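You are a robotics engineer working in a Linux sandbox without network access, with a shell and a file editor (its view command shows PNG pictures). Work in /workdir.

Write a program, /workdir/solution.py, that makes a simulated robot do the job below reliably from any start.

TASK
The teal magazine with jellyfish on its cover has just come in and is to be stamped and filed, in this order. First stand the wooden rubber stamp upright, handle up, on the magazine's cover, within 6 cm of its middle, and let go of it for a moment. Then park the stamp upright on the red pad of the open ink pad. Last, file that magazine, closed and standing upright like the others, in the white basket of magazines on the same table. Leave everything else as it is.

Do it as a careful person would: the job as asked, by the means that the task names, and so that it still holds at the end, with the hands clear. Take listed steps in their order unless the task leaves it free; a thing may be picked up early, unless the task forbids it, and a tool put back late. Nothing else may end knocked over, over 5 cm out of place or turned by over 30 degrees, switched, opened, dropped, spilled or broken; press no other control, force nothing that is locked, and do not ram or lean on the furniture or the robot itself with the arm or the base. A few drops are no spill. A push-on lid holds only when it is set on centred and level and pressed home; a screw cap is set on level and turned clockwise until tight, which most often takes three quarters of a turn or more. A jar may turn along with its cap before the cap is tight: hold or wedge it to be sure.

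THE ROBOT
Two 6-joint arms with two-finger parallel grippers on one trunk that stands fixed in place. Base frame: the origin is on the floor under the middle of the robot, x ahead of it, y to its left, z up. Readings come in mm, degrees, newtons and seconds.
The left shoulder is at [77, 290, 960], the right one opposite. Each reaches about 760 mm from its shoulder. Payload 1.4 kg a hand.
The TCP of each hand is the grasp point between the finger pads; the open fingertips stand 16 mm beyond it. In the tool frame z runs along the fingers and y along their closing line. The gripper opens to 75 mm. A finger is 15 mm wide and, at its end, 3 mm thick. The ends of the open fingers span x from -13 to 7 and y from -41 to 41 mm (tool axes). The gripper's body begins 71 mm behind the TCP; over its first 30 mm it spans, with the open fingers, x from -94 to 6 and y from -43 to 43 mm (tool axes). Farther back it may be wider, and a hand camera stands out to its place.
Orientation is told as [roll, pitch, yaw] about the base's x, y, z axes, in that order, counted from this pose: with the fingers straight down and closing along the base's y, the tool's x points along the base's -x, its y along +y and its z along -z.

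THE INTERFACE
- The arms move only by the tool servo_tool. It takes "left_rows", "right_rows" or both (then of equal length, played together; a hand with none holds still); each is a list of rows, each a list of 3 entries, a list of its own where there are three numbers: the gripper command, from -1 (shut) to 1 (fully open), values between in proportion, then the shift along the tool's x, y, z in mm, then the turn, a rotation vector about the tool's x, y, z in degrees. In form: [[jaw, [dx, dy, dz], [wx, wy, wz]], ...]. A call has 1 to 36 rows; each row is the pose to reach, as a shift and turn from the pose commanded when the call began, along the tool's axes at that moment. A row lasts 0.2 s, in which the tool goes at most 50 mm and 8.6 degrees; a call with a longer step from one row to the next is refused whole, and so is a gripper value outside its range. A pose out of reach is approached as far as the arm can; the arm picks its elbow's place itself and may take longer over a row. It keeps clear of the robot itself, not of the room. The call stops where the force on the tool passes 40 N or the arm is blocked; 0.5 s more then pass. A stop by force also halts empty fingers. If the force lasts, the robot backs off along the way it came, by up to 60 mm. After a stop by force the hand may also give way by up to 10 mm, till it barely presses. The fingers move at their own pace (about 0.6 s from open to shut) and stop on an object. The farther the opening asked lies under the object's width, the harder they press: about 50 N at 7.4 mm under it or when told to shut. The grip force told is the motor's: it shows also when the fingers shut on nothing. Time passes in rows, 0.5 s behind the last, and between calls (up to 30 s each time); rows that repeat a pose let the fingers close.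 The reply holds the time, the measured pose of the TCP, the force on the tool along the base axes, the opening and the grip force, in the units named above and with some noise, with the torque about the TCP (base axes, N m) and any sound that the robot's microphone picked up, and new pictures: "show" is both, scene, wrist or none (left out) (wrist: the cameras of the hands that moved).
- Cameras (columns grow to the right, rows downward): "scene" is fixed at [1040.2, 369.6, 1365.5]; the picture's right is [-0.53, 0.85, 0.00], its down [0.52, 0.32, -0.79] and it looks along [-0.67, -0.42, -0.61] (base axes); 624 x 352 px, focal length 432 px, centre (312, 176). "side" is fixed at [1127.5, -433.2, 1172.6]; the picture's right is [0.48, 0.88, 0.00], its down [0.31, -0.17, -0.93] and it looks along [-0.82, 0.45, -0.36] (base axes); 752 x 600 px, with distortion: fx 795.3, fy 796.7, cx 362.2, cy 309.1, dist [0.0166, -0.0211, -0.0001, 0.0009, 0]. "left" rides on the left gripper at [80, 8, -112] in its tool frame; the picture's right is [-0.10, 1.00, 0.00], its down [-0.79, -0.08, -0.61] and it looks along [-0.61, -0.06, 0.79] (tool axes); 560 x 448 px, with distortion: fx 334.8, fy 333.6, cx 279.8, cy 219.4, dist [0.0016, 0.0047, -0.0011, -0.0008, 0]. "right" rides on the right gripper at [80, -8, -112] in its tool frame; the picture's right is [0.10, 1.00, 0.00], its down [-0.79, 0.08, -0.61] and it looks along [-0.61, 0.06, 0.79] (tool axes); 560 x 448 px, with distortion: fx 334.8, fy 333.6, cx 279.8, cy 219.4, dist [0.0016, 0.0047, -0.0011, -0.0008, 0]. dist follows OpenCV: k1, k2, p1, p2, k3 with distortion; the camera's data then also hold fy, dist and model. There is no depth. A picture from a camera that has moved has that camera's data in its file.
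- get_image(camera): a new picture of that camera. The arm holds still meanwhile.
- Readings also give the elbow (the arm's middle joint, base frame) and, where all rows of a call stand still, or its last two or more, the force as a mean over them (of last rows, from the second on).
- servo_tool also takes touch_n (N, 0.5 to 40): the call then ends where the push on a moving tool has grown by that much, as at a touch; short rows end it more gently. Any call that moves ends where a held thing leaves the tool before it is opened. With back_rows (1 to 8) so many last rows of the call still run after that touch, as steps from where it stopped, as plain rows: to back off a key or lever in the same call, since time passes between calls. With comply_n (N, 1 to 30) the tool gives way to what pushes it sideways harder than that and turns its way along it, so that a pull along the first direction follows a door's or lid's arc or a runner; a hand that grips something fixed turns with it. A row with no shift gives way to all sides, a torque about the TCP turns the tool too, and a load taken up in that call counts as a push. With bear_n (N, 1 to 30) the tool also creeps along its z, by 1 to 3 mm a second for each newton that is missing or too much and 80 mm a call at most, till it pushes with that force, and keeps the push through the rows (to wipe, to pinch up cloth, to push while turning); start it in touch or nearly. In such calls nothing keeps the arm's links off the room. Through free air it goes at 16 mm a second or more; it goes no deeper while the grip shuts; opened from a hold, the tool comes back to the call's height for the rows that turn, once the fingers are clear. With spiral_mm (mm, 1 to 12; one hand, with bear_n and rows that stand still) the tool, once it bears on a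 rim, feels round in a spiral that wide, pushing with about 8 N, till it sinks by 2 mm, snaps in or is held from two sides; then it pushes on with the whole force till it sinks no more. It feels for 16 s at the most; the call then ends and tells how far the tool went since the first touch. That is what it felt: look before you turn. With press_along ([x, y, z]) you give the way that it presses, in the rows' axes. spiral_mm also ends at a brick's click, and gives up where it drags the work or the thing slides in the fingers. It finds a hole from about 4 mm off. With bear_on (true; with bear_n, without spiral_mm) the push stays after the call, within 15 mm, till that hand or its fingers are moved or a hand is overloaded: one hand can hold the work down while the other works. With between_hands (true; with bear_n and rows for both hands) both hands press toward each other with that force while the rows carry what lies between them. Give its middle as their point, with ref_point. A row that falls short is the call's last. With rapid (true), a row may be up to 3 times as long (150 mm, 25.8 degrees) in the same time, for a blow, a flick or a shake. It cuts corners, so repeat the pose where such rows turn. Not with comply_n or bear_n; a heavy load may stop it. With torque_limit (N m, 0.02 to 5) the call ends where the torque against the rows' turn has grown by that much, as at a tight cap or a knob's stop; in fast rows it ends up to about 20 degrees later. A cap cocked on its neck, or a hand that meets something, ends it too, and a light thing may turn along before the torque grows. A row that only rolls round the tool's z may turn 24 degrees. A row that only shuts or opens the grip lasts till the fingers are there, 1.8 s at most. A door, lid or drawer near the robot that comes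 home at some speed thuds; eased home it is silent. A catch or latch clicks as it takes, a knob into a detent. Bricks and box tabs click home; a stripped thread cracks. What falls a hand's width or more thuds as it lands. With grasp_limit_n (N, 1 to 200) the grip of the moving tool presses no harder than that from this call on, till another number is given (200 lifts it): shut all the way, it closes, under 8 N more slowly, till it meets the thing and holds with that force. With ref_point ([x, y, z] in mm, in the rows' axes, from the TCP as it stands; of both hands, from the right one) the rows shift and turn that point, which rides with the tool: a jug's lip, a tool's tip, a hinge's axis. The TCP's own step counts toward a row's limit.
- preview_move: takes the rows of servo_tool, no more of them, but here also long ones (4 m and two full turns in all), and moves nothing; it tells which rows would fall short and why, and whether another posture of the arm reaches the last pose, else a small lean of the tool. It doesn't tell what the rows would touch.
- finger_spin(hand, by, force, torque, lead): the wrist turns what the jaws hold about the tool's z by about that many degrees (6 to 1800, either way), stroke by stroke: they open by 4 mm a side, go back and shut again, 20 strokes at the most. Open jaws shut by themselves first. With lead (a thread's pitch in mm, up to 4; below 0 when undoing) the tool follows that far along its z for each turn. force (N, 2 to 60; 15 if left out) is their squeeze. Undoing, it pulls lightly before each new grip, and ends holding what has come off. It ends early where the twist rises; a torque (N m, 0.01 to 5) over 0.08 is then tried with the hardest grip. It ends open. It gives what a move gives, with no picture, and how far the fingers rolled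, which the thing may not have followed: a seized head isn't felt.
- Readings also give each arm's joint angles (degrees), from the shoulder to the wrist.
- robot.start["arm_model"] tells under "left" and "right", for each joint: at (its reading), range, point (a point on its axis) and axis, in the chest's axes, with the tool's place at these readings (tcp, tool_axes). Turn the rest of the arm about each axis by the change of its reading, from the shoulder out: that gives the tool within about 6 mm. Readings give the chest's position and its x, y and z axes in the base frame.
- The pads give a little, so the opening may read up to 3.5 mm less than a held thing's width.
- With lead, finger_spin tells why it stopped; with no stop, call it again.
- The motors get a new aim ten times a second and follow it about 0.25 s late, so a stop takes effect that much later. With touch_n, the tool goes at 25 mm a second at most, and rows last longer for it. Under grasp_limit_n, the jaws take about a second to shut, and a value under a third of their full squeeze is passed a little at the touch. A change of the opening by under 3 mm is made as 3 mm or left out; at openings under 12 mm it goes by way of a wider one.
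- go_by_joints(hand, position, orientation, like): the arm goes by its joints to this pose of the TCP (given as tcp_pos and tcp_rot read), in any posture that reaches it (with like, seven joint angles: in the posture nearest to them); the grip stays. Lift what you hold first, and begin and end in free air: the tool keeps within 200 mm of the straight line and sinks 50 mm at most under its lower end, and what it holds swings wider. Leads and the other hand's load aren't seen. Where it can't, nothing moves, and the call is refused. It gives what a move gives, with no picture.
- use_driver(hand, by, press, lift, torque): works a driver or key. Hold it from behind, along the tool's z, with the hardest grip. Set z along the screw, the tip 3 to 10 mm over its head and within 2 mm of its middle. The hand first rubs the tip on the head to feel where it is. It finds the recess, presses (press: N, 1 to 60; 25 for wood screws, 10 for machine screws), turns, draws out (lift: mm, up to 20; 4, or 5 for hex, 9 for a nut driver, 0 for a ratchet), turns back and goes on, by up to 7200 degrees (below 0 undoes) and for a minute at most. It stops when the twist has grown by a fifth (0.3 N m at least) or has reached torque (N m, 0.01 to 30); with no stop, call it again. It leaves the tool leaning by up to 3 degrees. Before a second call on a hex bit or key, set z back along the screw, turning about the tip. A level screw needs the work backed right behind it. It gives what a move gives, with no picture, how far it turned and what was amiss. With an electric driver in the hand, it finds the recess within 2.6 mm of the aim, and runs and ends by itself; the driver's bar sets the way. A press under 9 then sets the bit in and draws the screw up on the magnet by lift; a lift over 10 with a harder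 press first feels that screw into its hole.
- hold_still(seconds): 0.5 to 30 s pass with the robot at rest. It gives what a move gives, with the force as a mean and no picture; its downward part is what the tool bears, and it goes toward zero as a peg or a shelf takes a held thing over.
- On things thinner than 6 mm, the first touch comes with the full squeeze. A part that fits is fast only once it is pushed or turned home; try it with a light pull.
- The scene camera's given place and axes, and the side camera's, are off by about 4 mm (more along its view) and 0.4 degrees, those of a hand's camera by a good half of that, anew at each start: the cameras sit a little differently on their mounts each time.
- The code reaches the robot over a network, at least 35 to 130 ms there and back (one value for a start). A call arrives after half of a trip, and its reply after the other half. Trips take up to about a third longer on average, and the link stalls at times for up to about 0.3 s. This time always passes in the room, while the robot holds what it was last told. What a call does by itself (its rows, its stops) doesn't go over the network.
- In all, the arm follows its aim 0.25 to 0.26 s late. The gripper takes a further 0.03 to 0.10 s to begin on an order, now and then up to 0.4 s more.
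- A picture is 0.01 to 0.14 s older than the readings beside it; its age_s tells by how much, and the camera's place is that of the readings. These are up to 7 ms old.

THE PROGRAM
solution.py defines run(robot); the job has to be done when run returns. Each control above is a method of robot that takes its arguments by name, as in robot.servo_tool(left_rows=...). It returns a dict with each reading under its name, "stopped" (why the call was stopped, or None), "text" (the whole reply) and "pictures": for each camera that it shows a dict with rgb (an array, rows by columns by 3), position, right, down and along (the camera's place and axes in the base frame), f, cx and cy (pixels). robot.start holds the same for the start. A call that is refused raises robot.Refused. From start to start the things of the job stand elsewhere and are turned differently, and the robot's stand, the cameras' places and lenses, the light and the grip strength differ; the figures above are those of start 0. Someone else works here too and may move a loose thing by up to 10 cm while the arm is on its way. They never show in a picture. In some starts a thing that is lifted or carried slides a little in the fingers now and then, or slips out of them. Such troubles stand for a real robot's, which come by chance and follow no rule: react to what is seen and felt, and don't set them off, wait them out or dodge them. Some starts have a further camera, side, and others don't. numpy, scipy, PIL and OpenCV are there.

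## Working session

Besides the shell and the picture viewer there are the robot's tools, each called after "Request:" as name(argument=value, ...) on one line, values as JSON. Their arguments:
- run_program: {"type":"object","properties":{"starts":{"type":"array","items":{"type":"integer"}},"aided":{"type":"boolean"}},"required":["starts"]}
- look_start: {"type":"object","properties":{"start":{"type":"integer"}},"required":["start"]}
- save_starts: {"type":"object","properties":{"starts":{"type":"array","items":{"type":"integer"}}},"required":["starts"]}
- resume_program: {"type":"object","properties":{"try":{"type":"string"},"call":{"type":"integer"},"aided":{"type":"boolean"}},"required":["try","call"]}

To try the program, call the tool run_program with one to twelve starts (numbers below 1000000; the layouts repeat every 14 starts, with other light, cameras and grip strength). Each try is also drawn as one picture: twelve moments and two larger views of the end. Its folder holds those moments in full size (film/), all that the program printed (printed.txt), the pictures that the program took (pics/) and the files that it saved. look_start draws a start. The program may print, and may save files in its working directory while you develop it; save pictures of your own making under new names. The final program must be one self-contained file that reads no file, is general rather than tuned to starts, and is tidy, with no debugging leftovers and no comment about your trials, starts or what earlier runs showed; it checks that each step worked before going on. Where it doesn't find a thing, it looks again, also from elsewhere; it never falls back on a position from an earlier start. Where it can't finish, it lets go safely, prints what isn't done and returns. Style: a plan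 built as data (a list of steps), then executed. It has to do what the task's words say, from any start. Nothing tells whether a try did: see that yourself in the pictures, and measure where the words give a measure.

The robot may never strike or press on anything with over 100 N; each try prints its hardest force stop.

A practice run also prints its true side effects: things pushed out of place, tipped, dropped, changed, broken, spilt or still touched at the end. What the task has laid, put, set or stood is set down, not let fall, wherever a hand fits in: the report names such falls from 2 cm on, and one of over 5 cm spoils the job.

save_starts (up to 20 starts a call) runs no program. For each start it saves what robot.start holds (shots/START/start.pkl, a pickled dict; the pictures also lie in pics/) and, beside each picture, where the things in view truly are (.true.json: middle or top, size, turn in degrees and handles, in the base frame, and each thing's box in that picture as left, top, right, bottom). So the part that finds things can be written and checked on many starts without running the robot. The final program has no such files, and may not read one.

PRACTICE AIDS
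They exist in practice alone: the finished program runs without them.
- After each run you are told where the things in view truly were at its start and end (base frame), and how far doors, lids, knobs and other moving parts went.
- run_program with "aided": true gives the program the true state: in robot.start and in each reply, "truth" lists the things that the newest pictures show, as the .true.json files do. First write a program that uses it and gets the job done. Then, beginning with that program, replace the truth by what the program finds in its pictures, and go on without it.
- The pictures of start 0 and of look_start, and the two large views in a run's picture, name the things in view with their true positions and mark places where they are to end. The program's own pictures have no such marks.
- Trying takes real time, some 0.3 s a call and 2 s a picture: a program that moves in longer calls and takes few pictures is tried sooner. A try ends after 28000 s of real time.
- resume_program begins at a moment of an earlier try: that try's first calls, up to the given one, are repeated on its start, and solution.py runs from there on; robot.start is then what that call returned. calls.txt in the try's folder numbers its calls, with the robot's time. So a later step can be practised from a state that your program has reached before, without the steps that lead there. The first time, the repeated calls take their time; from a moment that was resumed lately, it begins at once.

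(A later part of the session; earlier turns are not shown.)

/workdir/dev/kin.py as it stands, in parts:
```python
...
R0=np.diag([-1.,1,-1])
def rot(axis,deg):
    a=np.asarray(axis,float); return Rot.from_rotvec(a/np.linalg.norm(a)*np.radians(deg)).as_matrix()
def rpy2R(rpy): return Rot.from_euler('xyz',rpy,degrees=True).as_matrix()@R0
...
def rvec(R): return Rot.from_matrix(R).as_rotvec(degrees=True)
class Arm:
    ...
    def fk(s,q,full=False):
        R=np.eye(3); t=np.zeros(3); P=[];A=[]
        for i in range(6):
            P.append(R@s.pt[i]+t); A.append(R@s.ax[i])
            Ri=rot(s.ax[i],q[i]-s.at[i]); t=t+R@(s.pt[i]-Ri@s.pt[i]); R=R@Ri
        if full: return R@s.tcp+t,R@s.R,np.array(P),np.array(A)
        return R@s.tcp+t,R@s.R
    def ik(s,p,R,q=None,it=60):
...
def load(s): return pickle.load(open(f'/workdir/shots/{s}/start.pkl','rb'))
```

Request:
run_program(starts=[3], aided=true)

```text
start 3: the program ran to its end; ended at 35 s after 40 calls; force stops 0; side effects: none; picture: runs/003_start3/film.png
truly, at the start (base frame, mm): rubber stamp middle [331.0, 27.0, 759.0], turned -77.0 degrees; magazine middle [560.0, -60.0, 819.0], turned 0.0 degrees; ink pad top [392.0, -294.0, 734.0], turned -162.0 degrees; front half of issue thirteen middle [482.0, 251.0, 857.0], turned to -0.0 degrees (shut 0.0, open 178.0); ink pad middle [403.0, -328.0, 728.0], turned -162.0 degrees; magazine middle [482.0, 254.0, 856.0], turned 0.0 degrees; front half of issue twelve middle [487.0, 263.0, 858.0], turned to -0.0 degrees (shut 0.0, open 178.0); front half of issue eleven middle [479.0, 274.0, 859.0], turned to -0.0 degrees (shut 0.0, open 178.0); magazine middle [487.0, 265.0, 857.0], turned 0.0 degrees; magazine middle [479.0, 276.0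, 858.0], turned 0.0 degrees; plastic basket middle [510.0, -60.0, 769.0], turned 0.0 degrees; front half of issue ten middle [483.0, 285.0, 860.0], turned to -0.0 degrees (shut 0.0, open 178.0); front half of issue fourteen middle [560.0, -60.0, 822.0], turned to -0.0 degrees (shut 0.0, open 178.0); magazine middle [483.0, 287.0, 859.0], turned 0.0 degrees; front half of issue eight middle [477.0, 295.0, 862.0], turned to -0.0 degrees (shut 0.0, open 178.0); magazine middle [477.0, 298.0, 862.0], turned 0.0 degrees
truly, at the end (base frame, mm): rubber stamp middle [331.0, 27.0, 759.0], turned -77.0 degrees; magazine middle [560.0, -60.0, 819.0], turned 0.0 degrees; ink pad top [392.0, -294.0, 734.0], turned -162.0 degrees; white plastic basket top [480.0, 250.0, 723.0], turned 0.0 degrees; front half of issue fourteen middle [560.0, -60.0, 822.0], turned to -0.0 degrees (shut 0.0, open 178.0); plastic basket middle [510.0, -60.0, 769.0], turned 0.0 degrees; front half of issue thirteen middle [482.0, 251.0, 857.0], turned to -0.0 degrees (shut 0.0, open 178.0); magazine middle [482.0, 254.0, 856.0], turned 0.0 degrees; front half of issue twelve middle [487.0, 263.0, 858.0], turned to -0.0 degrees (shut 0.0, open 178.0); front half of issue eleven middle [479.0, 274.0, 859.0], turned to -0.0 degrees (shut 0.0, open 178.0); magazine middle [487.0, 265.0, 857.0], turned 0.0 degrees; magazine middle [479.0, 276.0, 858.0], turned 0.0 degrees; front half of issue ten middle [483.0, 285.0, 860.0], turned to -0.0 degrees (shut 0.0, open 178.0); magazine middle [483.0, 287.0, 859.0], turned 0.0 degrees; front half of issue eight middle [477.0, 295.0, 862.0], turned to -0.0 degrees (shut 0.0, open 178.0); magazine middle [477.0, 298.0, 862.0], turned 0.0 degrees
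truly, parts that move: front half of issue thirteen turns from 0 (shut) to 178 (open) degrees: -0 at the start, -0 to -0 on the way, -0 at the end; front half of issue twelve turns from 0 (shut) to 178 (open) degrees: -0 at the start, -0 to -0 on the way, -0 at the end; front half of issue eleven turns from 0 (shut) to 178 (open) degrees: -0 at the start, -0 to -0 on the way, -0 at the end; front half of issue ten turns from 0 (shut) to 178 (open) degrees: -0 at the start, -0 to -0 on the way, -0 at the end; front half of issue fourteen turns from 0 (shut) to 178 (open) degrees: -0 at the start, -0 to -0 on the way, -0 at the end; front half of issue eight turns from 0 (shut) to 178 (open) degrees: -0 at the start, -0 to -0 on the way, -0 at the end; front half of issue nine turns from 0 (shut) to 178 (open) degrees: -0 at the start, -0 to -0 on the way, -0 at the end
r [ 1.2  0.4 28. ] dq [ -2.6   2.7  -6.3  -2.5 -15.  -27.3] F [-3.3, -3.9, -1.5] None
right dp [45.9 38.7  9.7] dr [ 3.3 -9.7 20.8] dq [  3.1   9.1 -19.7   0.5   1.1 -17.9] F [2.4, 1.8, 2.7] None
right dp [45.1 37.9 -3.3] dr [ 2.2 -7.9 20.4] dq [  0.8   7.9  -9.6  -2.3  -4.5 -19.6] F [4.8, 4.3, 1.4] None
right dp [ 53.7  14.2 -36.6] dr [-4.1 -5.1 31. ] dq [ -6.3   9.2  -1.3  -8.3 -16.5 -34.2] F [3.6, 2.2, 3.0] None
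right dp [ 49.7  37.5 -27.4] dr [-3.8 -5.9 30.7] dq [  1.3  11.9 -11.1  -3.2  -4.6 -29.7] F [-5.3, -4.1, -2.4] None
unreach [ 300. -150. 1080.]
unreach [ 250. -300. 1080.]
unreach [ 300.  150. 1080.]
left dp [-1.8 -0.9  1.6] dr [-0.6  0.   0.1] dq [ 0.1 -0.4  0.2 -0.1 -0.4  0.4] F [-4.3, 1.3, -2.6] None
left dp [-37.1  29.4  41.2] dr [1.1 3.1 7.1] dq [-0.6 -6.1 -1.6 11.1  1.2  6.4] F [-2.5, 1.8, 1.4] None
left dp [-87.2  89.4  81. ] dr [ 5.5 12.   7. ] dq [ -3.5 -14.   -1.4  28.6  -1.1   4.3] F [-2.8, 2.3, 1.1] None
left dp [-85.6  89.7  75.8] dr [-6.  17.6 35.6] dq [ -6.2 -12.4  -4.3  29.5  -3.1  33.4] F [0.2, -0.1, 0.9] None
left dp [-85.6  87.8  70.6] dr [-4.7 17.6 34.9] dq [ -5.3 -19.4   7.1  26.1  -0.6  32.3] F [1.4, -0.9, 0.7] None
left dp [-101.6   64.    83.8] dr [-5.9 17.3 35.9] dq [ -3.4 -12.3  -5.2  37.5  -7.6  36.5] F [-3.2, 3.1, -2.8] None
left dp [-92.8  23.6  66.1] dr [ 0.6 -3.2 55.4] dq [  0.6 -28.8  27.7   0.1   3.   56. ] F [-2.7, 0.8, -1.6] None
left dp [-91.5  22.8  64.3] dr [ 1.3 -2.1 55.7] dq [  9.5 -17.7   7.   12.6  23.5  61.5] F [3.9, -2.4, 1.8] None
left dp [-48.7  12.5  26.9] dr [ 4.4  4.6 42.9] dq [  9.7   9.2 -20.4  34.6  21.7  50.7] F [-1.7, 4.6, -2.8] None
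left dp [-67.8  48.2  28.8] dr [ 4.2  4.1 43.3] dq [ 1.1 -9.7  5.5 16.6 12.  43.2] F [-0.7, 0.3, 1.2] None
unreach [ 300.  150. 1080.]
unreach [ 250.  300. 1080.]
t: 34.6
left_tcp_pos: [332.2, 108.2, 1028.8]
left_tcp_rot: [3.6, -15.4, 12.2]
left_force: [-0.7, 0.3, 1.2]
left_moment: [0.05, 0.02, 0.03]
left_width: 75.0
left_grip_force: 0.1
left_joint angles: [36.5, 14.1, 0.0, 76.5, 81.9, 103.9, 48.3]
left_elbow: [128.1, 250.1, 1215.8]
right_tcp_pos: [450.7, -23.6, 972.3]
right_tcp_rot: [-7.4, -21.3, 63.1]
right_force: [-2.2, -2.2, -0.3]
right_moment: [0.05, 0.04, 0.01]
right_width: 75.0
right_grip_force: 0.0
right_joint angles: [36.5, 35.7, 0.0, 59.8, 62.1, 87.4, -24.6]
right_elbow: [199.9, -196.1, 1174.0]
left joints allow a turn about the tool's z of: [10.0, -70.0]
chest position: [0.2, -0.1, 959.9]
chest axes: [[1.0, 0.0, 0.0], [0.0, 1.0, 0.0], [0.0, 0.0, 1.0]]
```

```bash
cd /workdir; ls runs/003_start3 runs/003_start3/pics | head -30; head -12 runs/003_start3/printed.txt; head -12 runs/003_start3/calls.txt | cut -c1-250; ls
```

```text
runs/003_start3:
calls.txt
film
film.png
log.pkl
pics
printed.txt
solution.py

runs/003_start3/pics:
000_left.json
000_left.png
000_right.json
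000_right.png
000_scene.json
000_scene.png
000_side.json
000_side.png
002_right.json
002_right.png
004_right.json
004_right.png
006_right.json
006_right.png
009_right.json
009_right.png
011_right.json
011_right.png
013_right.json
013_right.png
unreach [ 300. -150. 1080.]
right dp [-0.6  0.2  0.1] dr [ 0.6  0.2 -0.3] dq [-0.2 -0.3  0.3 -0.3 -0.5  0.2] F [-1.1, -0.8, -0.1] None
right dp [-0.  -2.9  5.3] dr [ 0.3 -0.5 -0.4] dq [-0.3 -0.9  0.2  0.1  0.1  0.1] F [-0.5, 0.8, 1.6] None
right dp [-1.6 -3.1  4.5] dr [0.4 0.1 0.2] dq [-0.3 -0.8  0.3  0.5 -0.7 -0.2] F [-1.1, -3.4, -1.0] None
right dp [-0.7  1.2 -6.3] dr [-0.9  0.4  0.4] dq [ 0.3  0.9 -0.4  0.3  0.3 -0.3] F [5.3, 3.4, 1.6] None
right dp [-9.9 -8.8 -6.1] dr [ 22.7  13.1 -45.3] dq [-4.9 -1.8  2.3 -1.  -2.4 48.1] F [-0.9, -1.4, -0.2] None
right dp [20.  21.2 13.9] dr [ 1.2  0.4 28. ] dq [ -2.6   2.7  -6.3  -2.5 -15.  -27.3] F [-3.3, -3.9, -1.5] None
right dp [45.9 38.7  9.7] dr [ 3.3 -9.7 20.8] dq [  3.1   9.1 -19.7   0.5   1.1 -17.9] F [2.4, 1.8, 2.7] None
right dp [45.1 37.9 -3.3] dr [ 2.2 -7.9 20.4] dq [  0.8   7.9  -9.6  -2.3  -4.5 -19.6] F [4.8, 4.3, 1.4] None
right dp [ 53.7  14.2 -36.6] dr [-4.1 -5.1 31. ] dq [ -6.3   9.2  -1.3  -8.3 -16.5 -34.2] F [3.6, 2.2, 3.0] None
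right dp [ 49.7  37.5 -27.4] dr [-3.8 -5.9 30.7] dq [  1.3  11.9 -11.1  -3.2  -4.6 -29.7] F [-5.3, -4.1, -2.4] None
unreach [ 300. -150. 1080.]
1 1.6 s servo_tool
2 1.7 s get_image
3 3.1 s servo_tool
4 3.2 s get_image
5 4.6 s servo_tool
6 4.6 s get_image
7 7.0 s servo_tool
8 7.1 s get_image
9 9.3 s servo_tool
10 9.4 s get_image
11 10.2 s servo_tool
12 10.3 s get_image
dev
pics
runs
shots
solution.py
start0
view
```

```bash
cd /workdir; python3 - <<'E'
import pickle
log=pickle.load(open('runs/003_start3/log.pkl','rb'))
for side,c,im in log[4:8]:
    print(c[2].round(1), im['right_joint angles'], im['t'])
print(log[5][2]['text']); print(log[5][2].keys())
E
```

```text
Traceback (most recent call last):
  File "<stdin>", line 4, in <module>
KeyError: 'right_joint angles'
```

```bash
cd /workdir; python3 - <<'E'
import pickle
log=pickle.load(open('runs/003_start3/log.pkl','rb'))
for side,c,im in log[3:8]:
    print(c[2].round(1))
print(log[5][2]['text']); print(log[5][2].keys()); print(log[5][2]['truth'][:1] if isinstance(log[5][2].get('truth'),list) else None)
E
```

```text
[38.3 31.6 70.9 47.7 94.2  7.2]
[34.1 27.4 79.2 43.5 92.1 53.6]
[ 42.9  30.   75.2  45.5  96.4 -38.8]
[ 40.6  25.6  83.7  47.1 109.   36.6]
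[32.6 43.4 49.3 87.3 90.   2.6]
taken
dict_keys(['stopped', 'text', 'taken', 'truth', 'pictures'])
[{'name': 'rubber stamp', 'centre': [331.0, 27.0, 759.0], 'size': [62.0, 32.0, 78.0], 'yaw': -77.0, 'tilt': 0, 'foot_top_z': [720.0, 798.0], 'handles': [[331.0, 27.0, 781.0]]}]
```

```bash
cd /workdir; cat > solution.py <<'E'
import sys,pickle
sys.path.insert(0,'/workdir/dev')
from kin import *
np.set_printoptions(precision=1,suppress=True,linewidth=150)
def tilt(az,t,roll=0): return rot([0,0,1],az)@rot([0,1,0],-t)@R0@rot([0,0,1],roll)
class H:
    def __init__(s,robot,side,log):
        s.robot=robot; s.side=side; s.log=log; st=robot.start; s.A=Arm(st,side); s.qc=s.A.at.copy(); s.pc,s.Rc=s.A.fk(s.qc)
    def goq(s,q,pic=True):
        A=s.A; side=s.side; n=2
        while True:
            P=[A.fk(s.qc+(q-s.qc)*i/n) for i in range(n+1)]
            if all(np.linalg.norm(a[0]-b[0])<35 and np.linalg.norm(rvec(a[1].T@b[1]))<7 for a,b in zip(P,P[1:])): break
            n+=1
        rows=[[1,(s.Rc.T@(p-s.pc)).tolist(),rvec(s.Rc.T@R).tolist()] for p,R in P[1:]]
        rep=s.robot.servo_tool(**{side+'_rows':rows+rows[-1:]})
        s.pc,s.Rc=P[-1]; s.qc=q
        qm=np.array(rep[side+'_joint angles'])[[0,1,3,4,5,6]]
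        print(side,q.round(),'dp',np.array(rep[side+'_tcp_pos'])-s.pc,'dq',qm-q,rep['stopped'])
        if np.abs(qm-q).max()>4: print(rep['text'])
        im=s.robot.get_image(camera=side) if pic else None
        s.log.append((side,(s.pc,s.Rc,s.qc),rep,im))
def run(robot):
    st=robot.start; log=[]
    hs={k:H(robot,k,log) for k in ('right','left')}
    park=np.array([-10,0,80,70,90,0.])
    for k in hs:
        q=hs[k].qc.copy(); q[1:]=park[1:]; hs[k].goq(q,False); hs[k].goq(park,False)
    for side,sg in (('right',-1),('left',1)):
        h=hs[side]
        poses=[((350,100,1050),-20,15,0),((400,60,1000),-30,20,0),((450,0,960),-30,30,0),((450,0,960),-30,30,50),((450,0,960),-30,30,-50),
               ((420,30,940),0,30,0),((400,60,960),-30,0,0),((400,60,960),-60,20,0),((350,60,1050),-30,35,0),((520,-20,920),-30,45,0),((330,20,900),-45,0,0),((400,60,1000),-30,20,0),((350,100,1050),-20,15,0)]
        for p,az,t,roll in poses:
            p=np.array([p[0],p[1]*sg,p[2]],float)
            q,e=h.A.ik(p,tilt(az*sg,t,roll),h.qc)
            if e>1: print('unreach',p); continue
            h.goq(q)
        h.goq(park,False)
    pickle.dump((st,log),open('log.pkl','wb'))
E
```

```text
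(no output)
```

Request:
run_program(starts=[3])

```text
start 3: the program ran to its end; ended at 68 s after 54 calls; force stops 0; side effects: none; picture: runs/004_start3/film.png
truly, at the start (base frame, mm): rubber stamp middle [331.0, 27.0, 759.0], turned -77.0 degrees; magazine middle [560.0, -60.0, 819.0], turned 0.0 degrees; ink pad top [392.0, -294.0, 734.0], turned -162.0 degrees; front half of issue thirteen middle [482.0, 251.0, 857.0], turned to -0.0 degrees (shut 0.0, open 178.0); ink pad middle [403.0, -328.0, 728.0], turned -162.0 degrees; magazine middle [482.0, 254.0, 856.0], turned 0.0 degrees; front half of issue twelve middle [487.0, 263.0, 858.0], turned to -0.0 degrees (shut 0.0, open 178.0); front half of issue eleven middle [479.0, 274.0, 859.0], turned to -0.0 degrees (shut 0.0, open 178.0); magazine middle [487.0, 265.0, 857.0], turned 0.0 degrees; magazine middle [479.0, 276.0, 858.0], turned 0.0 degrees; plastic basket middle [510.0, -60.0, 769.0], turned 0.0 degrees; front half of issue ten middle [483.0, 285.0, 860.0], turned to -0.0 degrees (shut 0.0, open 178.0); front half of issue fourteen middle [560.0, -60.0, 822.0], turned to -0.0 degrees (shut 0.0, open 178.0); magazine middle [483.0, 287.0, 859.0], turned 0.0 degrees; front half of issue eight middle [477.0, 295.0, 862.0], turned to -0.0 degrees (shut 0.0, open 178.0); magazine middle [477.0, 298.0, 862.0], turned 0.0 degrees
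truly, at the end (base frame, mm): rubber stamp middle [331.0, 27.0, 759.0], turned -77.0 degrees; magazine middle [560.0, -60.0, 819.0], turned 0.0 degrees; ink pad top [392.0, -294.0, 734.0], turned -162.0 degrees; magazine middle [476.0, 308.0, 864.0], turned 0.0 degrees; front half of issue six middle [476.0, 305.0, 865.0], turned to -0.0 degrees (shut 0.0, open 178.0); front half of issue two middle [491.0, 325.0, 864.0], turned to -0.0 degrees (shut 0.0, open 178.0); magazine middle [491.0, 328.0, 863.0], turned 0.0 degrees; magazine middle [480.0, 317.0, 860.0], turned 0.0 degrees; front half of issue four middle [480.0, 315.0, 861.0], turned to -0.0 degrees (shut 0.0, open 178.0); magazine middle [477.0, 298.0, 862.0], turned 0.0 degrees; front half of issue eight middle [477.0, 295.0, 862.0], turned to -0.0 degrees (shut 0.0, open 178.0); magazine middle [481.0, 322.0, 856.0], turned 0.0 degrees; front half of issue three middle [481.0, 319.0, 856.0], turned to -0.0 degrees (shut 0.0, open 178.0); magazine middle [481.0, 302.0, 857.0], turned 0.0 degrees; front half of issue seven middle [481.0, 299.0, 857.0], turned to -0.0 degrees (shut 0.0, open 178.0); magazine middle [479.0, 311.0, 853.0], turned 0.0 degrees
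truly, parts that move: front half of issue thirteen turns from 0 (shut) to 178 (open) degrees: -0 at the start, -0 to -0 on the way, -0 at the end; front half of issue twelve turns from 0 (shut) to 178 (open) degrees: -0 at the start, -0 to -0 on the way, -0 at the end; front half of issue eleven turns from 0 (shut) to 178 (open) degrees: -0 at the start, -0 to -0 on the way, -0 at the end; front half of issue ten turns from 0 (shut) to 178 (open) degrees: -0 at the start, -0 to -0 on the way, -0 at the end; front half of issue fourteen turns from 0 (shut) to 178 (open) degrees: -0 at the start, -0 to -0 on the way, -0 at the end; front half of issue eight turns from 0 (shut) to 178 (open) degrees: -0 at the start, -0 to -0 on the way, -0 at the end; front half of issue nine turns from 0 (shut) to 178 (open) degrees: -0 at the start, -0 to -0 on the way, -0 at the end; front half of issue six turns from 0 (shut) to 178 (open) degrees: -0 at the start, -0 to -0 on the way, -0 at the end
0.2  0.4  0.1  0.1  0.1  0.3] None
right [35. 16. 69. 80. 94. 14.] dp [0.2 1.  1.7] dq [-0.1 -0.5  0.3 -0.6 -0.5 -0.1] None
right [35. 24. 71. 65. 92.  5.] dp [ 1.2 -1.5  6.2] dq [-0.2 -0.4 -0.7  0.6  0.1  0.4] None
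right [38. 32. 71. 48. 94.  7.] dp [ 0.1 -0.3  3.6] dq [-0.1 -0.5  0.1 -0.1 -0.2 -0. ] None
right [34. 27. 79. 44. 92. 54.] dp [-0.2  1.6 -5.5] dq [ 0.4  0.9 -0.5  0.3  0.5 -0.2] None
right [ 43.  30.  75.  46.  96. -39.] dp [-0.5 -1.6  2.6] dq [-0.2 -0.8  0.7 -0.4 -0.4  0.3] None
right [ 41.  26.  84.  47. 109.  37.] dp [ 0.3  4.2 -4.1] dq [ 0.2  1.  -0.6 -0.1 -0.5 -0.1] None
unreach [400. -60. 960.]
right [ 34.  24.  80.  58.  81. -24.] dp [-0.5  0.1 -6.5] dq [ 0.1  0.8  0.2 -0.2  0.2  0.2] None
right [41.  2. 91. 53. 97.  9.] dp [ 0.2  0.1 -2.6] dq [-0.2  0.4 -0.1  0.1 -0.6 -0.2] None
right [36. 36. 80. 19. 94.  4.] dp [-3.6 -1.9  1.1] dq [ 0.1 -0.6  0.4  0.8  0.2  0.1] None
right [46. 38. 72. 70. 90.  1.] dp [ 1.3 -1.2  1. ] dq [-0.1 -0.3  0.3 -0.3  0.3  0.3] None
right [35. 24. 71. 65. 92.  5.] dp [-3.4  1.8 -8. ] dq [ 0.4  0.9  0.4  0.1 -0.3  0. ] None
right [35. 16. 69. 80. 94. 14.] dp [-1.4  2.1 -4.4] dq [ 0.3  0.4  0.5 -0.2 -0.3 -0.3] None
right [-10.   0.  80.  70.  90.   0.] dp [ 0.6 -0.6 -1.5] dq [ 0.   0.5 -0.2  0.2  0.2  0.2] None
left [35. 16. 69. 80. 94. 14.] dp [-0.   1.3  0.9] dq [-0.3 -0.7  0.8 -0.6 -0.5 -0.6] None
left [35. 24. 71. 65. 92.  5.] dp [1.4 3.3 5.2] dq [-0.4 -0.4 -0.6  0.6  0.2  0.4] None
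left [38. 32. 71. 48. 94.  7.] dp [0.  1.7 4.9] dq [-0.2 -0.7  0.1  0.2 -0.4 -0.5] None
left [ 43.  30.  75.  46.  96. -39.] dp [ 1.   0.5 -4.4] dq [-0.2  0.7 -0.5  0.4 -0.3  0.3] None
left [34. 27. 79. 44. 92. 54.] dp [-0.1 -1.3 -5.4] dq [ 0.3  0.9 -0.4  0.1  0.2 -0.5] None
left [ 41.  26.  84.  47. 109.  37.] dp [ 2.3 -2.1 -2.7] dq [-0.1  0.7 -0.5 -0.3 -0.3  0.5] None
unreach [400.  60. 960.]
left [ 34.  24.  80.  58.  81. -24.] dp [-1.1 -0.8 -6.7] dq [ 0.3  0.8  0.3 -0.2  0.5  0.6] None
left [41.  2. 91. 53. 97.  9.] dp [ 1.   0.2 -1.3] dq [-0.3  0.3 -0.1  0.1 -0.4 -0.5] None
left [36. 36. 80. 19. 94.  4.] dp [-3.7  1.9  0.2] dq [ 0.1 -0.4  0.2  1.   0.3  0.3] None
left [46. 38. 72. 70. 90.  1.] dp [1.  1.4 1.8] dq [-0.1 -0.5  0.3 -0.1  0.3  0.4] None
left [35. 24. 71. 65. 92.  5.] dp [-1.  -0.2 -7.2] dq [ 0.1  1.  -0.1  0.4 -0.3 -0.4] None
left [35. 16. 69. 80. 94. 14.] dp [-0.  -2.4 -5.8] dq [ 0.2  0.8  0.4 -0.3 -0.2 -0.1] None
left [-10.   0.  80.  70.  90.   0.] dp [ 1.1  0.3 -1.3] dq [ 0.2  1.  -1.   0.9  0.4  0.5] None
```

```bash
cd /workdir; cat > dev/vis0.py <<'E'
import numpy as np, cv2
from kin import *
class Cam:
    def __init__(s,p):
        s.pos=np.array(p['position'],float); s.R=Rot.from_matrix(np.array([p['right'],p['down'],p['along']]).T).as_matrix()
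        s.K=np.array([[p['f'],0,p['cx']],[0,p.get('fy',p['f']),p['cy']],[0,0,1.]]); s.d=np.array(p.get('dist',[0]*5),float); s.rgb=p['rgb']
    def proj(s,X):
        X=np.asarray(X,float).reshape(-1,3)
        return cv2.projectPoints((X-s.pos)@s.R,np.zeros(3),np.zeros(3),s.K,s.d)[0][:,0]
def rect(c,sx,sy,yaw=0):
    return np.array(c)+np.array([[-sx,-sy,0],[sx,-sy,0],[sx,sy,0],[-sx,sy,0]])/2@rot([0,0,1],yaw).T
def draw(im,cam,P,col,k=1):
    cv2.polylines(im,[np.round((cam.proj(P)*k+(k-1)/2)*16).astype(np.int32)],True,col,1,cv2.LINE_AA,4)
def gam(rgb,g=0.7): return np.ascontiguousarray((255*(rgb[:,:,::-1]/255.)**g).astype(np.uint8))
def sheet(ims,n,path):
    h=max(i.shape[0] for i in ims); w=max(i.shape[1] for i in ims)
    ims=[cv2.copyMakeBorder(i,0,h-i.shape[0],0,w-i.shape[1],0) for i in ims]
    while len(ims)%n: ims.append(np.zeros_like(ims[0]))
    cv2.imwrite(path,np.vstack([np.hstack(ims[i:i+n]) for i in range(0,len(ims),n)]))
E
cd dev; python3 - <<'E'
from vis0 import *
st,log=pickle.load(open('../runs/004_start3/log.pkl','rb'))
ims=[]
for side,c,rep,im in log:
    if im is None: continue
    cam=Cam(im['pictures'][side]); I=gam(cam.rgb)
    draw(I,cam,rect((560,-60,823),205,275),(0,255,255)); draw(I,cam,rect((510,-60,818),271,177),(0,255,0)); draw(I,cam,rect((480,250,818),271,177),(255,0,255))
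    draw(I,cam,rect((392,-294,734),96,58,-162),(0,0,255)); draw(I,cam,rect((331,27,720),62,32,-77),(255,255,0))
    ims.append(I)
sheet([ims[i] for i in (0,2,3,7,9,12,14,20,21)],3,'../view/a.png')
E
```

```text
/workdir/dev/vis0.py:13: RuntimeWarning: invalid value encountered in cast
  cv2.polylines(im,[np.round((cam.proj(P)*k+(k-1)/2)*16).astype(np.int32)],True,col,1,cv2.LINE_AA,4)
```

View /workdir/view/a.png

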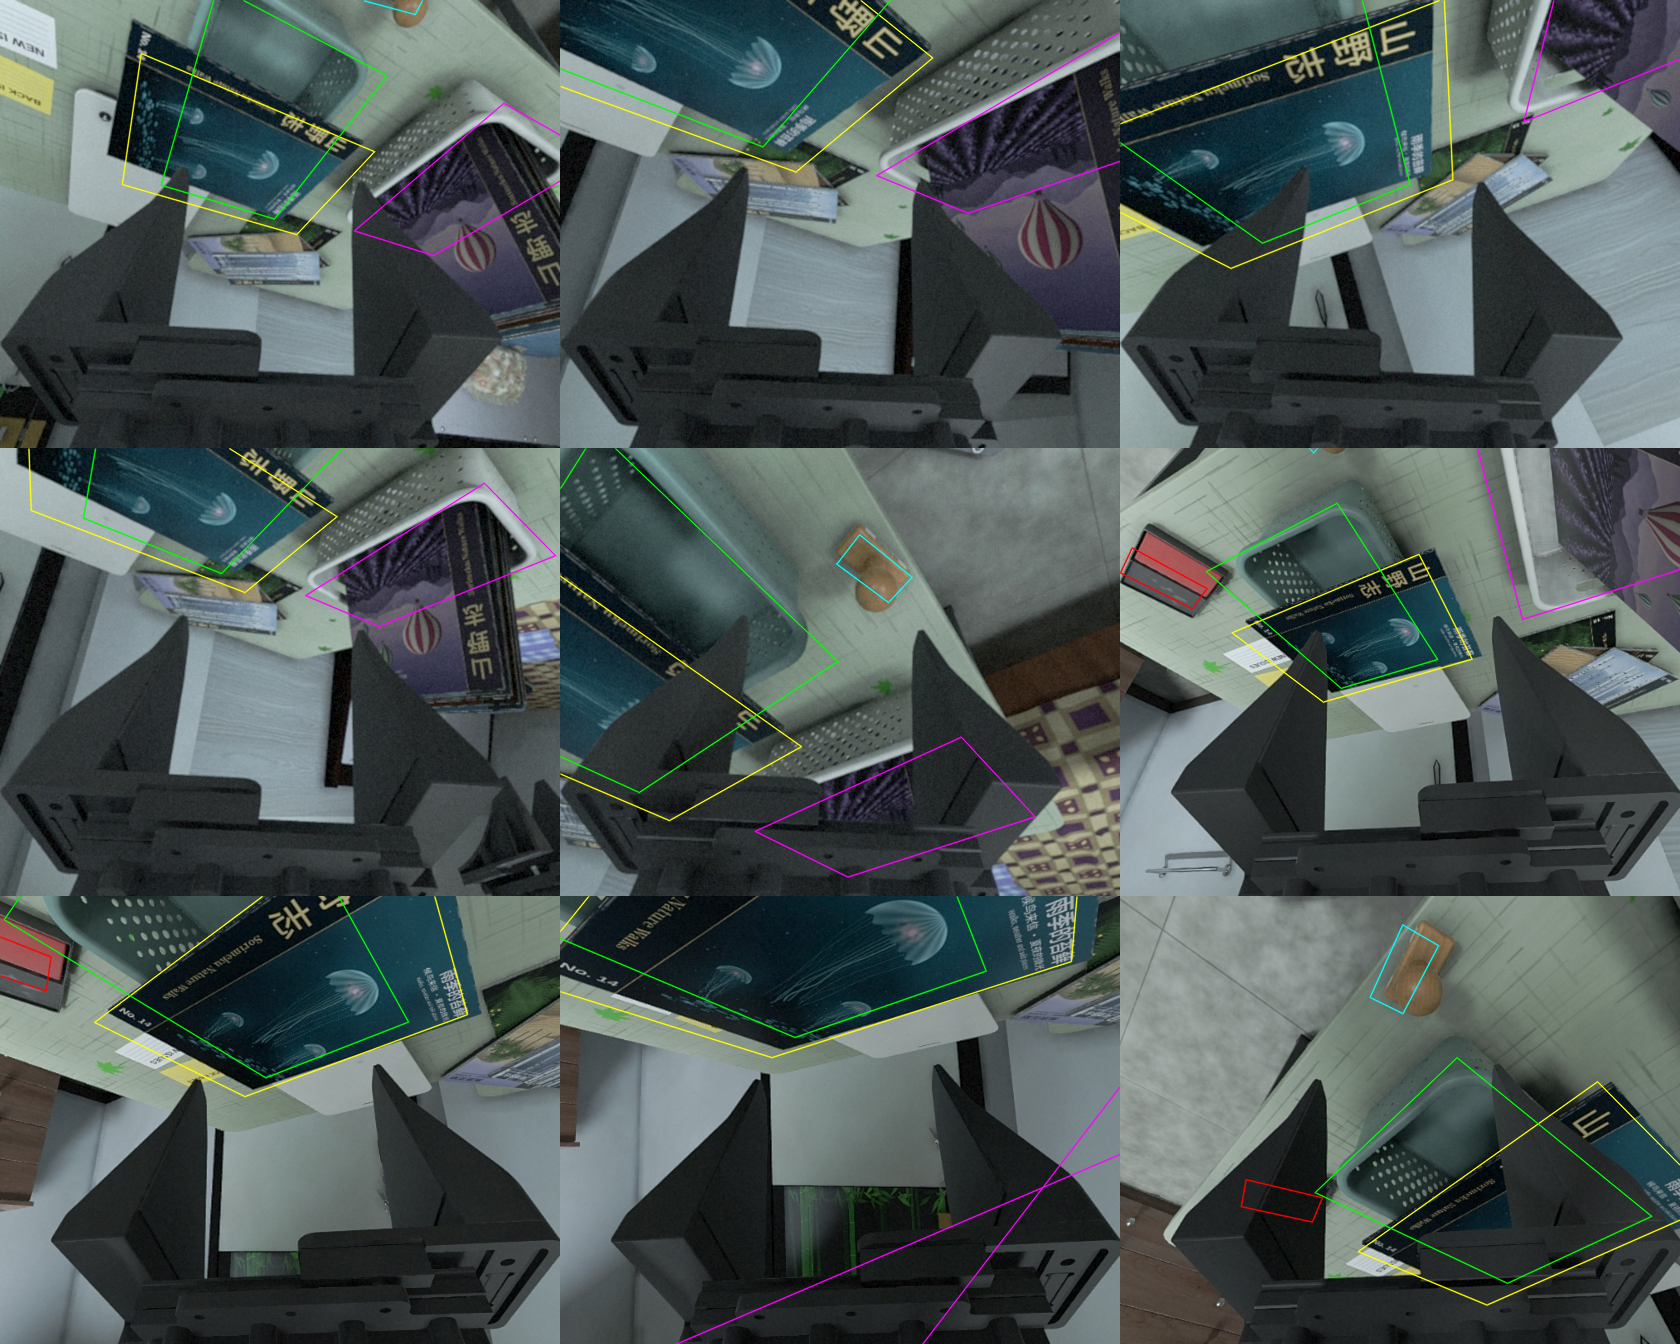

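```bash
cd /workdir/dev; python3 - <<'E'
from vis0 import *
st,log=pickle.load(open('../runs/004_start3/log.pkl','rb'))
pics=[(side,im) for side,c,rep,im in log if im is not None]
ims=[]
for i in (0,12):
    cam=Cam(pics[i][1]['pictures'][pics[i][0]]); I=gam(cam.rgb,0.6)[0:280,80:400]
    I=cv2.resize(I,None,fx=3,fy=3,interpolation=cv2.INTER_CUBIC)
    for x in range(80,400,20): cv2.putText(I,str(x),((x-80)*3,12),0,0.4,(0,255,255)); I[14:24,(x-80)*3+1]=255
    for y in range(0,280,20): cv2.putText(I,str(y),(0,y*3+4),0,0.4,(0,255,255)); I[y*3+1,28:38]=255
    ims.append(I)
sheet(ims,2,'../view/a.png')
E
```

```text
(no output)
```

View /workdir/view/a.png

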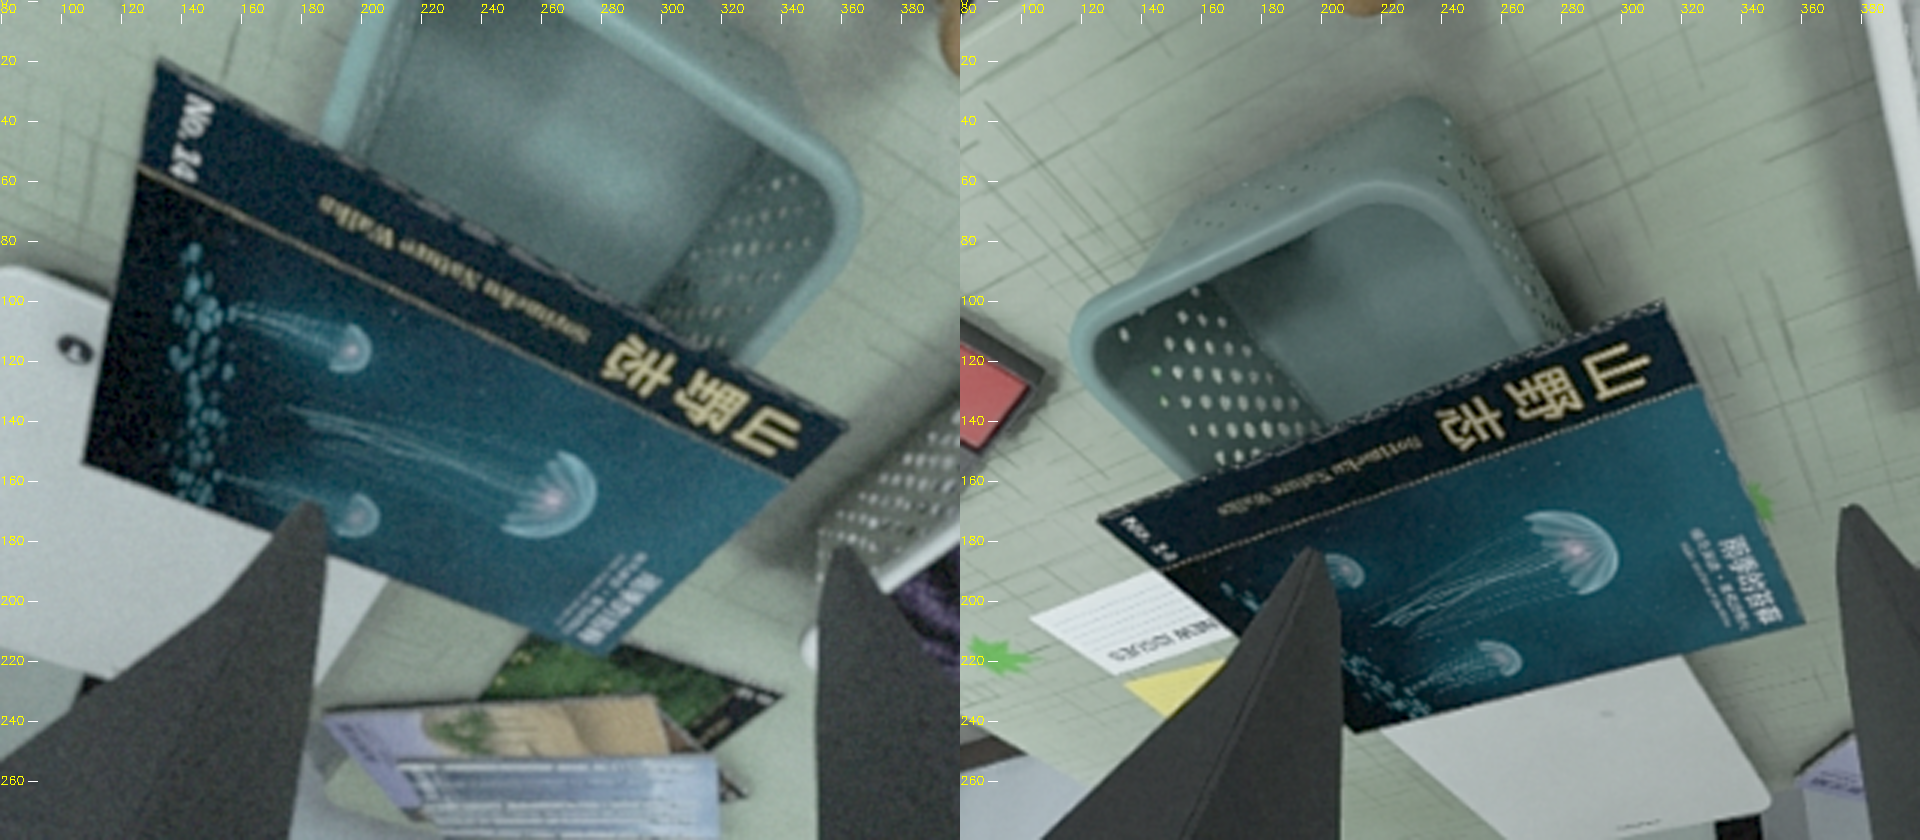

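```bash
cd /workdir/dev; cat > gt.py <<'E'
from vis0 import *
from scipy.optimize import least_squares
import copy
np.set_printoptions(precision=2,suppress=True,linewidth=170)
def moved(cam,x):
    c=copy.copy(cam); c.R=Rot.from_rotvec(x[:3],degrees=True).as_matrix()@cam.R; c.pos=cam.pos+x[3:]; return c
def pnp(cam,X,uv,sp=50):
    r=least_squares(lambda x:np.r_[(moved(cam,x).proj(X)-uv).ravel(),x[3:]/sp],np.zeros(6),loss='soft_l1',f_scale=0.5)
    return moved(cam,r.x),np.median(np.abs(r.fun))
M=8
def grid(c):
    gx,gy=np.meshgrid(np.arange(-102.5-M,102.5+M+.1),np.arange(-137.5-M,137.5+M+.1),indexing='ij')
    return np.stack([gx+c[0],gy+c[1],np.full_like(gx,c[2])],-1)
def fmask(side):
    m=np.ones((448,560),np.uint8)
    for P in ([(175,155),(215,165),(215,330),(0,448),(0,320)],[(345,160),(390,155),(560,320),(560,448),(345,330)],[(0,315),(560,315),(560,448),(0,448)]):
        cv2.fillPoly(m,[np.array(P)],0)
    return m
def rectify(cam,G):
    uv=cam.proj(G).reshape(G.shape[:2]+(2,)).astype(np.float32)
    g=cam.rgb.astype(np.float32).sum(2)
    front=((G-cam.pos)@cam.R[:,2])>30
    m=cv2.remap(fmask(0),uv[...,0],uv[...,1],cv2.INTER_NEAREST)*front
    res=np.sqrt(np.abs(np.linalg.det(np.stack([np.gradient(uv,axis=0),np.gradient(uv,axis=1)],-1))))
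    return np.log(cv2.remap(g,uv[...,0],uv[...,1],cv2.INTER_LINEAR)+30),m,res
def register(cam,T,G,wins=(25,8,4)):
    for w in wins:
        I,m,res=rectify(cam,G); X=[];U=[]
        Ts=cv2.GaussianBlur(T,(0,0),1.0); I=cv2.GaussianBlur(I,(0,0),1.0)
        h=12
        for i in range(M+h,T.shape[0]-M-h,8):
            for j in range(M+h,T.shape[1]-M-h,8):
                t=Ts[i-h:i+h+1,j-h:j+h+1]
                gx,gy=np.gradient(t); ev=np.linalg.eigvalsh([[np.mean(gx*gx),np.mean(gx*gy)],[np.mean(gx*gy),np.mean(gy*gy)]])[0]
                if ev<2e-4 or not m[i-h:i+h+1,j-h:j+h+1].all(): continue
                i0,j0=max(0,i-h-w),max(0,j-h-w)
                s=cv2.matchTemplate(I[i0:i+h+w+1,j0:j+h+w+1],t,cv2.TM_CCOEFF_NORMED)
                a,b=np.unravel_index(s.argmax(),s.shape)
                if s[a,b]<0.7 or a in(0,s.shape[0]-1) or b in (0,s.shape[1]-1): continue
                da=.5*(s[a-1,b]-s[a+1,b])/(s[a-1,b]-2*s[a,b]+s[a+1,b]); db=.5*(s[a,b-1]-s[a,b+1])/(s[a,b-1]-2*s[a,b]+s[a,b+1])
                X.append(G[i,j]); U.append(G[i,j]+[i0+a+da+h-i,j0+b+db+h-j,0])
        if len(X)<12: return None,len(X),9
        cam,r=pnp(cam,np.array(X),cam.proj(U))
    return cam,len(X),r
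if __name__=='__main__':
    st,log=pickle.load(open('../runs/004_start3/log.pkl','rb'))
    pics=[(side,rep,Cam(im['pictures'][side])) for side,c,rep,im in log if im is not None]
    X=np.array([[457.5,-197.5,819],[457.5,77.5,819],[662.5,77.5,823],[662.5,-197.5,823]])
    z=lambda P:(np.array(P)-1)/3+[80,0]
    c0,r0=pnp(pics[0][2],X,z([(159,58),(850,427),(607,657),(81,463)])); c1,r1=pnp(pics[12][2],X,z([(138,517),(703,298),(845,621),(394,736)]))
    print(r0,r1)
    G=grid((560,-60,823.2))
    cams={0:c0,12:c1}
    for it in range(3):
        S=0;W=1e-6
        for c in cams.values():
            I,m,res=rectify(c,G); w=cv2.GaussianBlur(cv2.erode(m.astype(np.float32),np.ones((9,9))),(0,0),3)*m*res**2; S=S+I*w; W=W+w
        T=(S/W).astype(np.float32)
        for i,(side,rep,cam) in enumerate(pics):
            ref=0 if side=='right' else 12
            if i in cams: g=cams[i]
            else:
                g=copy.copy(cam); g.R=cam.R@pics[ref][2].R.T@cams[ref].R; g.pos=cam.pos+cams[ref].pos-pics[ref][2].pos
            c,n,r=register(g,T,G)
            if c is not None: cams[i]=c
            if it==2 and c is not None: print(i,side,n,round(r,2),'rot(tool)',rpy2R(rep[side+'_tcp_rot']).T@rvec(c.R@cam.R.T),'rot',rvec(c.R@cam.R.T),'dpos',c.pos-cam.pos)
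    np.save('T.npy',T); cv2.imwrite('../view/a.png',cv2.resize(np.clip((T-3.5)*90,0,255).astype(np.uint8),None,fx=2,fy=2))
    pickle.dump([(pics[i][0],pics[i][1],pics[i][2].pos,pics[i][2].R,c.pos,c.R) for i,c in sorted(cams.items())],open('gt3.pkl','wb'))
E
time python3 gt.py 2>&1 | grep -v Warn
```

```text
0.10046124691294267 0.10644872305260833
0 right 394 0.09 rot(tool) [ 0.84 -3.75 -4.71] rot [-0.64 -4.28  4.27] dpos [-8.7   2.19 -5.03]
1 right 393 0.07 rot(tool) [ 1.53 -3.44 -4.73] rot [-1.01 -4.52  3.88] dpos [-6.19  2.   -2.97]
2 right 175 0.05 rot(tool) [ 1.25 -3.17 -4.89] rot [-1.48 -4.54  3.56] dpos [-5.22  1.28 -1.97]
3 right 286 0.06 rot(tool) [-1.64 -3.2  -5.26] rot [-1.63 -4.74  3.94] dpos [-11.83   1.35  -4.95]
4 right 92 0.04 rot(tool) [ 3.26 -0.97 -4.7 ] rot [-1.5  -4.49  3.34] dpos [-5.51  6.17  5.34]
5 right 380 0.07 rot(tool) [-0.68 -3.41 -4.38] rot [-1.54 -3.43  4.14] dpos [-9.35  1.68 -3.05]
6 right 163 0.1 rot(tool) [ 2.95 -1.87 -5.47] rot [-0.66 -4.91  4.19] dpos [-3.66  5.49 -0.18]
7 right 248 0.07 rot(tool) [ 1.06 -3.31 -4.89] rot [-1.48 -4.7   3.42] dpos [-6.89  1.99 -1.35]
8 right 61 0.04 rot(tool) [ 1.38 -2.85 -5.22] rot [-2.59 -4.78  2.77] dpos [-6.31  2.45  1.97]
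9 right 20 0.07 rot(tool) [ 2.06 -2.92 -4.4 ] rot [ 0.55 -3.52  4.41] dpos [-4.45  3.78 -5.07]
10 right 382 0.07 rot(tool) [ 1.41 -3.3  -5.12] rot [-0.88 -4.36  4.4 ] dpos [-7.05  3.09 -3.4 ]
11 right 372 0.09 rot(tool) [ 0.87 -3.69 -4.91] rot [-0.62 -4.19  4.54] dpos [-9.2   3.25 -4.89]
12 left 237 0.04 rot(tool) [ 1.58 -1.34 -1.17] rot [-2.18 -0.61  0.72] dpos [-9.99 -7.63 -0.68]
13 left 298 0.06 rot(tool) [ 1.24 -1.42 -1.17] rot [-2.06 -0.47  0.66] dpos [-8.51 -5.37 -0.99]
14 left 406 0.06 rot(tool) [ 1.23 -1.29 -0.85] rot [-1.94 -0.36  0.11] dpos [-6.65 -4.56 -1.87]
15 left 324 0.09 rot(tool) [ 0.38 -1.37 -0.93] rot [-1.66  0.27  0.18] dpos [-7.45 -2.01 -3.66]
16 left 356 0.07 rot(tool) [ 1.78 -0.22 -0.52] rot [-1.71 -0.74 -0.04] dpos [-5.72 -5.59  1.61]
17 left 311 0.06 rot(tool) [ 1.73 -0.31 -1.34] rot [-2.17 -0.32  0.31] dpos [-4.58 -6.1  -1.39]
18 left 254 0.07 rot(tool) [ 0.63 -1.71 -0.68] rot [-1.89 -0.16  0.45] dpos [-8.98 -4.48 -2.27]
19 left 445 0.05 rot(tool) [ 1.27 -1.24 -0.79] rot [-1.92 -0.32 -0.07] dpos [-9.69 -7.14 -0.73]
20 left 325 0.15 rot(tool) [ 1.36 -1.23 -0.39] rot [-1.7  -0.45 -0.67] dpos [-5.81 -4.08 -1.2 ]
22 left 280 0.05 rot(tool) [ 1.38 -1.33 -0.92] rot [-2.06 -0.33  0.44] dpos [-8.85 -5.9  -1.68]
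23 left 229 0.05 rot(tool) [ 1.67 -1.21 -0.98] rot [-2.17 -0.49  0.54] dpos [-10.12  -8.12  -1.05]
real	0m33.180s
user	0m29.277s
sys	0m2.384s
```

View /workdir/view/a.png

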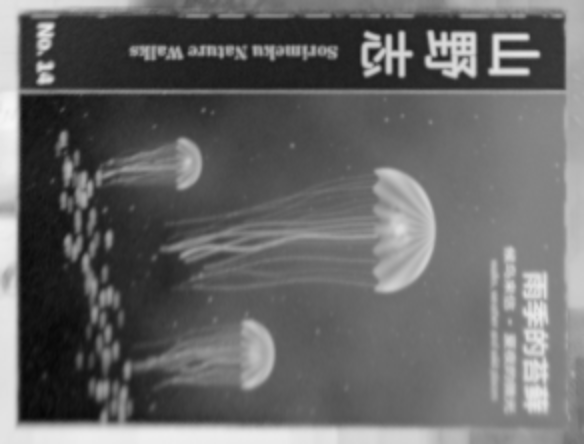

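```bash
cd /workdir/dev; cat > fitq.py <<'E'
from vis0 import *
from scipy.optimize import least_squares
np.set_printoptions(precision=2,suppress=True,linewidth=170)
st,log=pickle.load(open('../runs/004_start3/log.pkl','rb'))
D=pickle.load(open('gt3.pkl','rb'))
for side in ('right','left'):
    A=Arm(st,side); d=[x for x in D if x[0]==side]
    def res(x,show=False):
        out=[]
        for _,rep,p0,R0_,p1,R1 in d:
            q=np.array(rep[side+'_joint angles'])[[0,1,3,4,5,6]]
            p,R=A.fk(q); pt,Rt=A.fk(q+x[:6])
            if show: print('  fk vs read',np.array(rep[side+'_tcp_pos'])-p,rvec(rpy2R(rep[side+'_tcp_rot'])@R.T))
            pc=R.T@(p0-p)+x[6:9]; Rc=Rot.from_rotvec(x[9:12],degrees=True).as_matrix()@R.T@R0_
            out.append(np.r_[p1-(pt+Rt@pc),rvec(R1@(Rt@Rc).T)*5])
        return np.array(out)
    r=least_squares(lambda x:np.r_[res(x).ravel(),x[:6]/3,x[6:9]/2,x[9:]/0.25],np.zeros(12))
    print(side,r.x); print(res(r.x)/[1,1,1,5,5,5])
    if side=='left': res(r.x,True)
E
python3 fitq.py
```

```text
right [ 1.89 -2.39  3.49 -4.07  2.4  -3.28  1.52  4.39 -1.76 -0.02 -0.01 -0.17]
[[-3.76  1.39  0.33  0.47 -0.14 -0.21]
 [-0.86 -0.43 -0.07  0.19 -0.19 -0.31]
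 [ 1.56 -2.66 -1.44 -0.19 -0.05 -0.  ]
 [-0.87 -2.81 -1.83 -0.11 -0.27  0.31]
 [ 1.27  1.48  0.5  -0.48 -0.04 -0.26]
 [-0.32 -0.51 -0.38 -0.13  0.29  0.29]
 [ 0.03  2.33  0.05  0.12 -0.18 -0.16]
 [-1.9   1.74  3.98 -0.28 -0.17  0.11]
 [ 1.73 -2.85 -0.27 -0.88 -0.2   0.16]
 [ 1.86  2.9  -2.68  0.17  0.29 -0.86]
 [-1.54  0.79 -0.48  0.17 -0.05  0.09]
 [-4.14  2.51  0.46  0.41 -0.09 -0.02]]
left [ 0.33 -1.12  1.38 -1.37 -0.85  1.24  2.69 -3.59  0.21  0.23 -0.25  0.13]
[[-2.58 -1.78  1.24 -0.31 -0.12  0.26]
 [-0.59  0.19  0.59 -0.11 -0.11  0.34]
 [ 1.22  1.33 -1.05  0.11 -0.12  0.03]
 [ 0.71 -1.3  -0.05  0.36  0.14  0.13]
 [-0.75  2.05 -2.14  0.14 -0.22 -0.27]
 [ 1.21  1.39 -1.09 -0.1   0.25  0.12]
 [ 0.21 -1.86 -0.18 -0.08 -0.09  0.06]
 [-1.9  -2.17  2.42  0.18 -0.16 -0.04]
 [ 1.64  2.52 -0.99  0.39 -0.17 -0.37]
 [-0.75 -0.53 -0.17 -0.13  0.02  0.06]
 [-2.65 -2.3   0.8  -0.3   0.    0.05]]
  fk vs read [0.38 0.12 0.01] [-0.03 -0.08  0.01]
  fk vs read [-0.15  0.25 -0.43] [ 0.01  0.11 -0.08]
  fk vs read [ 0.22  0.   -0.14] [0.02 0.   0.06]
  fk vs read [ 0.34 -0.01 -0.2 ] [ 0.03 -0.    0.07]
  fk vs read [-0.07  0.27  0.04] [ 0.03 -0.02  0.06]
  fk vs read [ 0.12  0.22 -0.22] [0.04 0.05 0.03]
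  fk vs read [-0.23  0.01 -0.32] [ 0.06  0.09 -0.09]
  fk vs read [-0.1  -0.27  0.39] [-0.08  0.01 -0.03]
  fk vs read [-0.12 -0.16 -0.15] [ 0.02  0.06 -0.  ]
  fk vs read [0.42 0.09 0.07] [-0.04 -0.02 -0.06]
  fk vs read [-0.02 -0.18  0.3 ] [-0.04 -0.06 -0.02]
```

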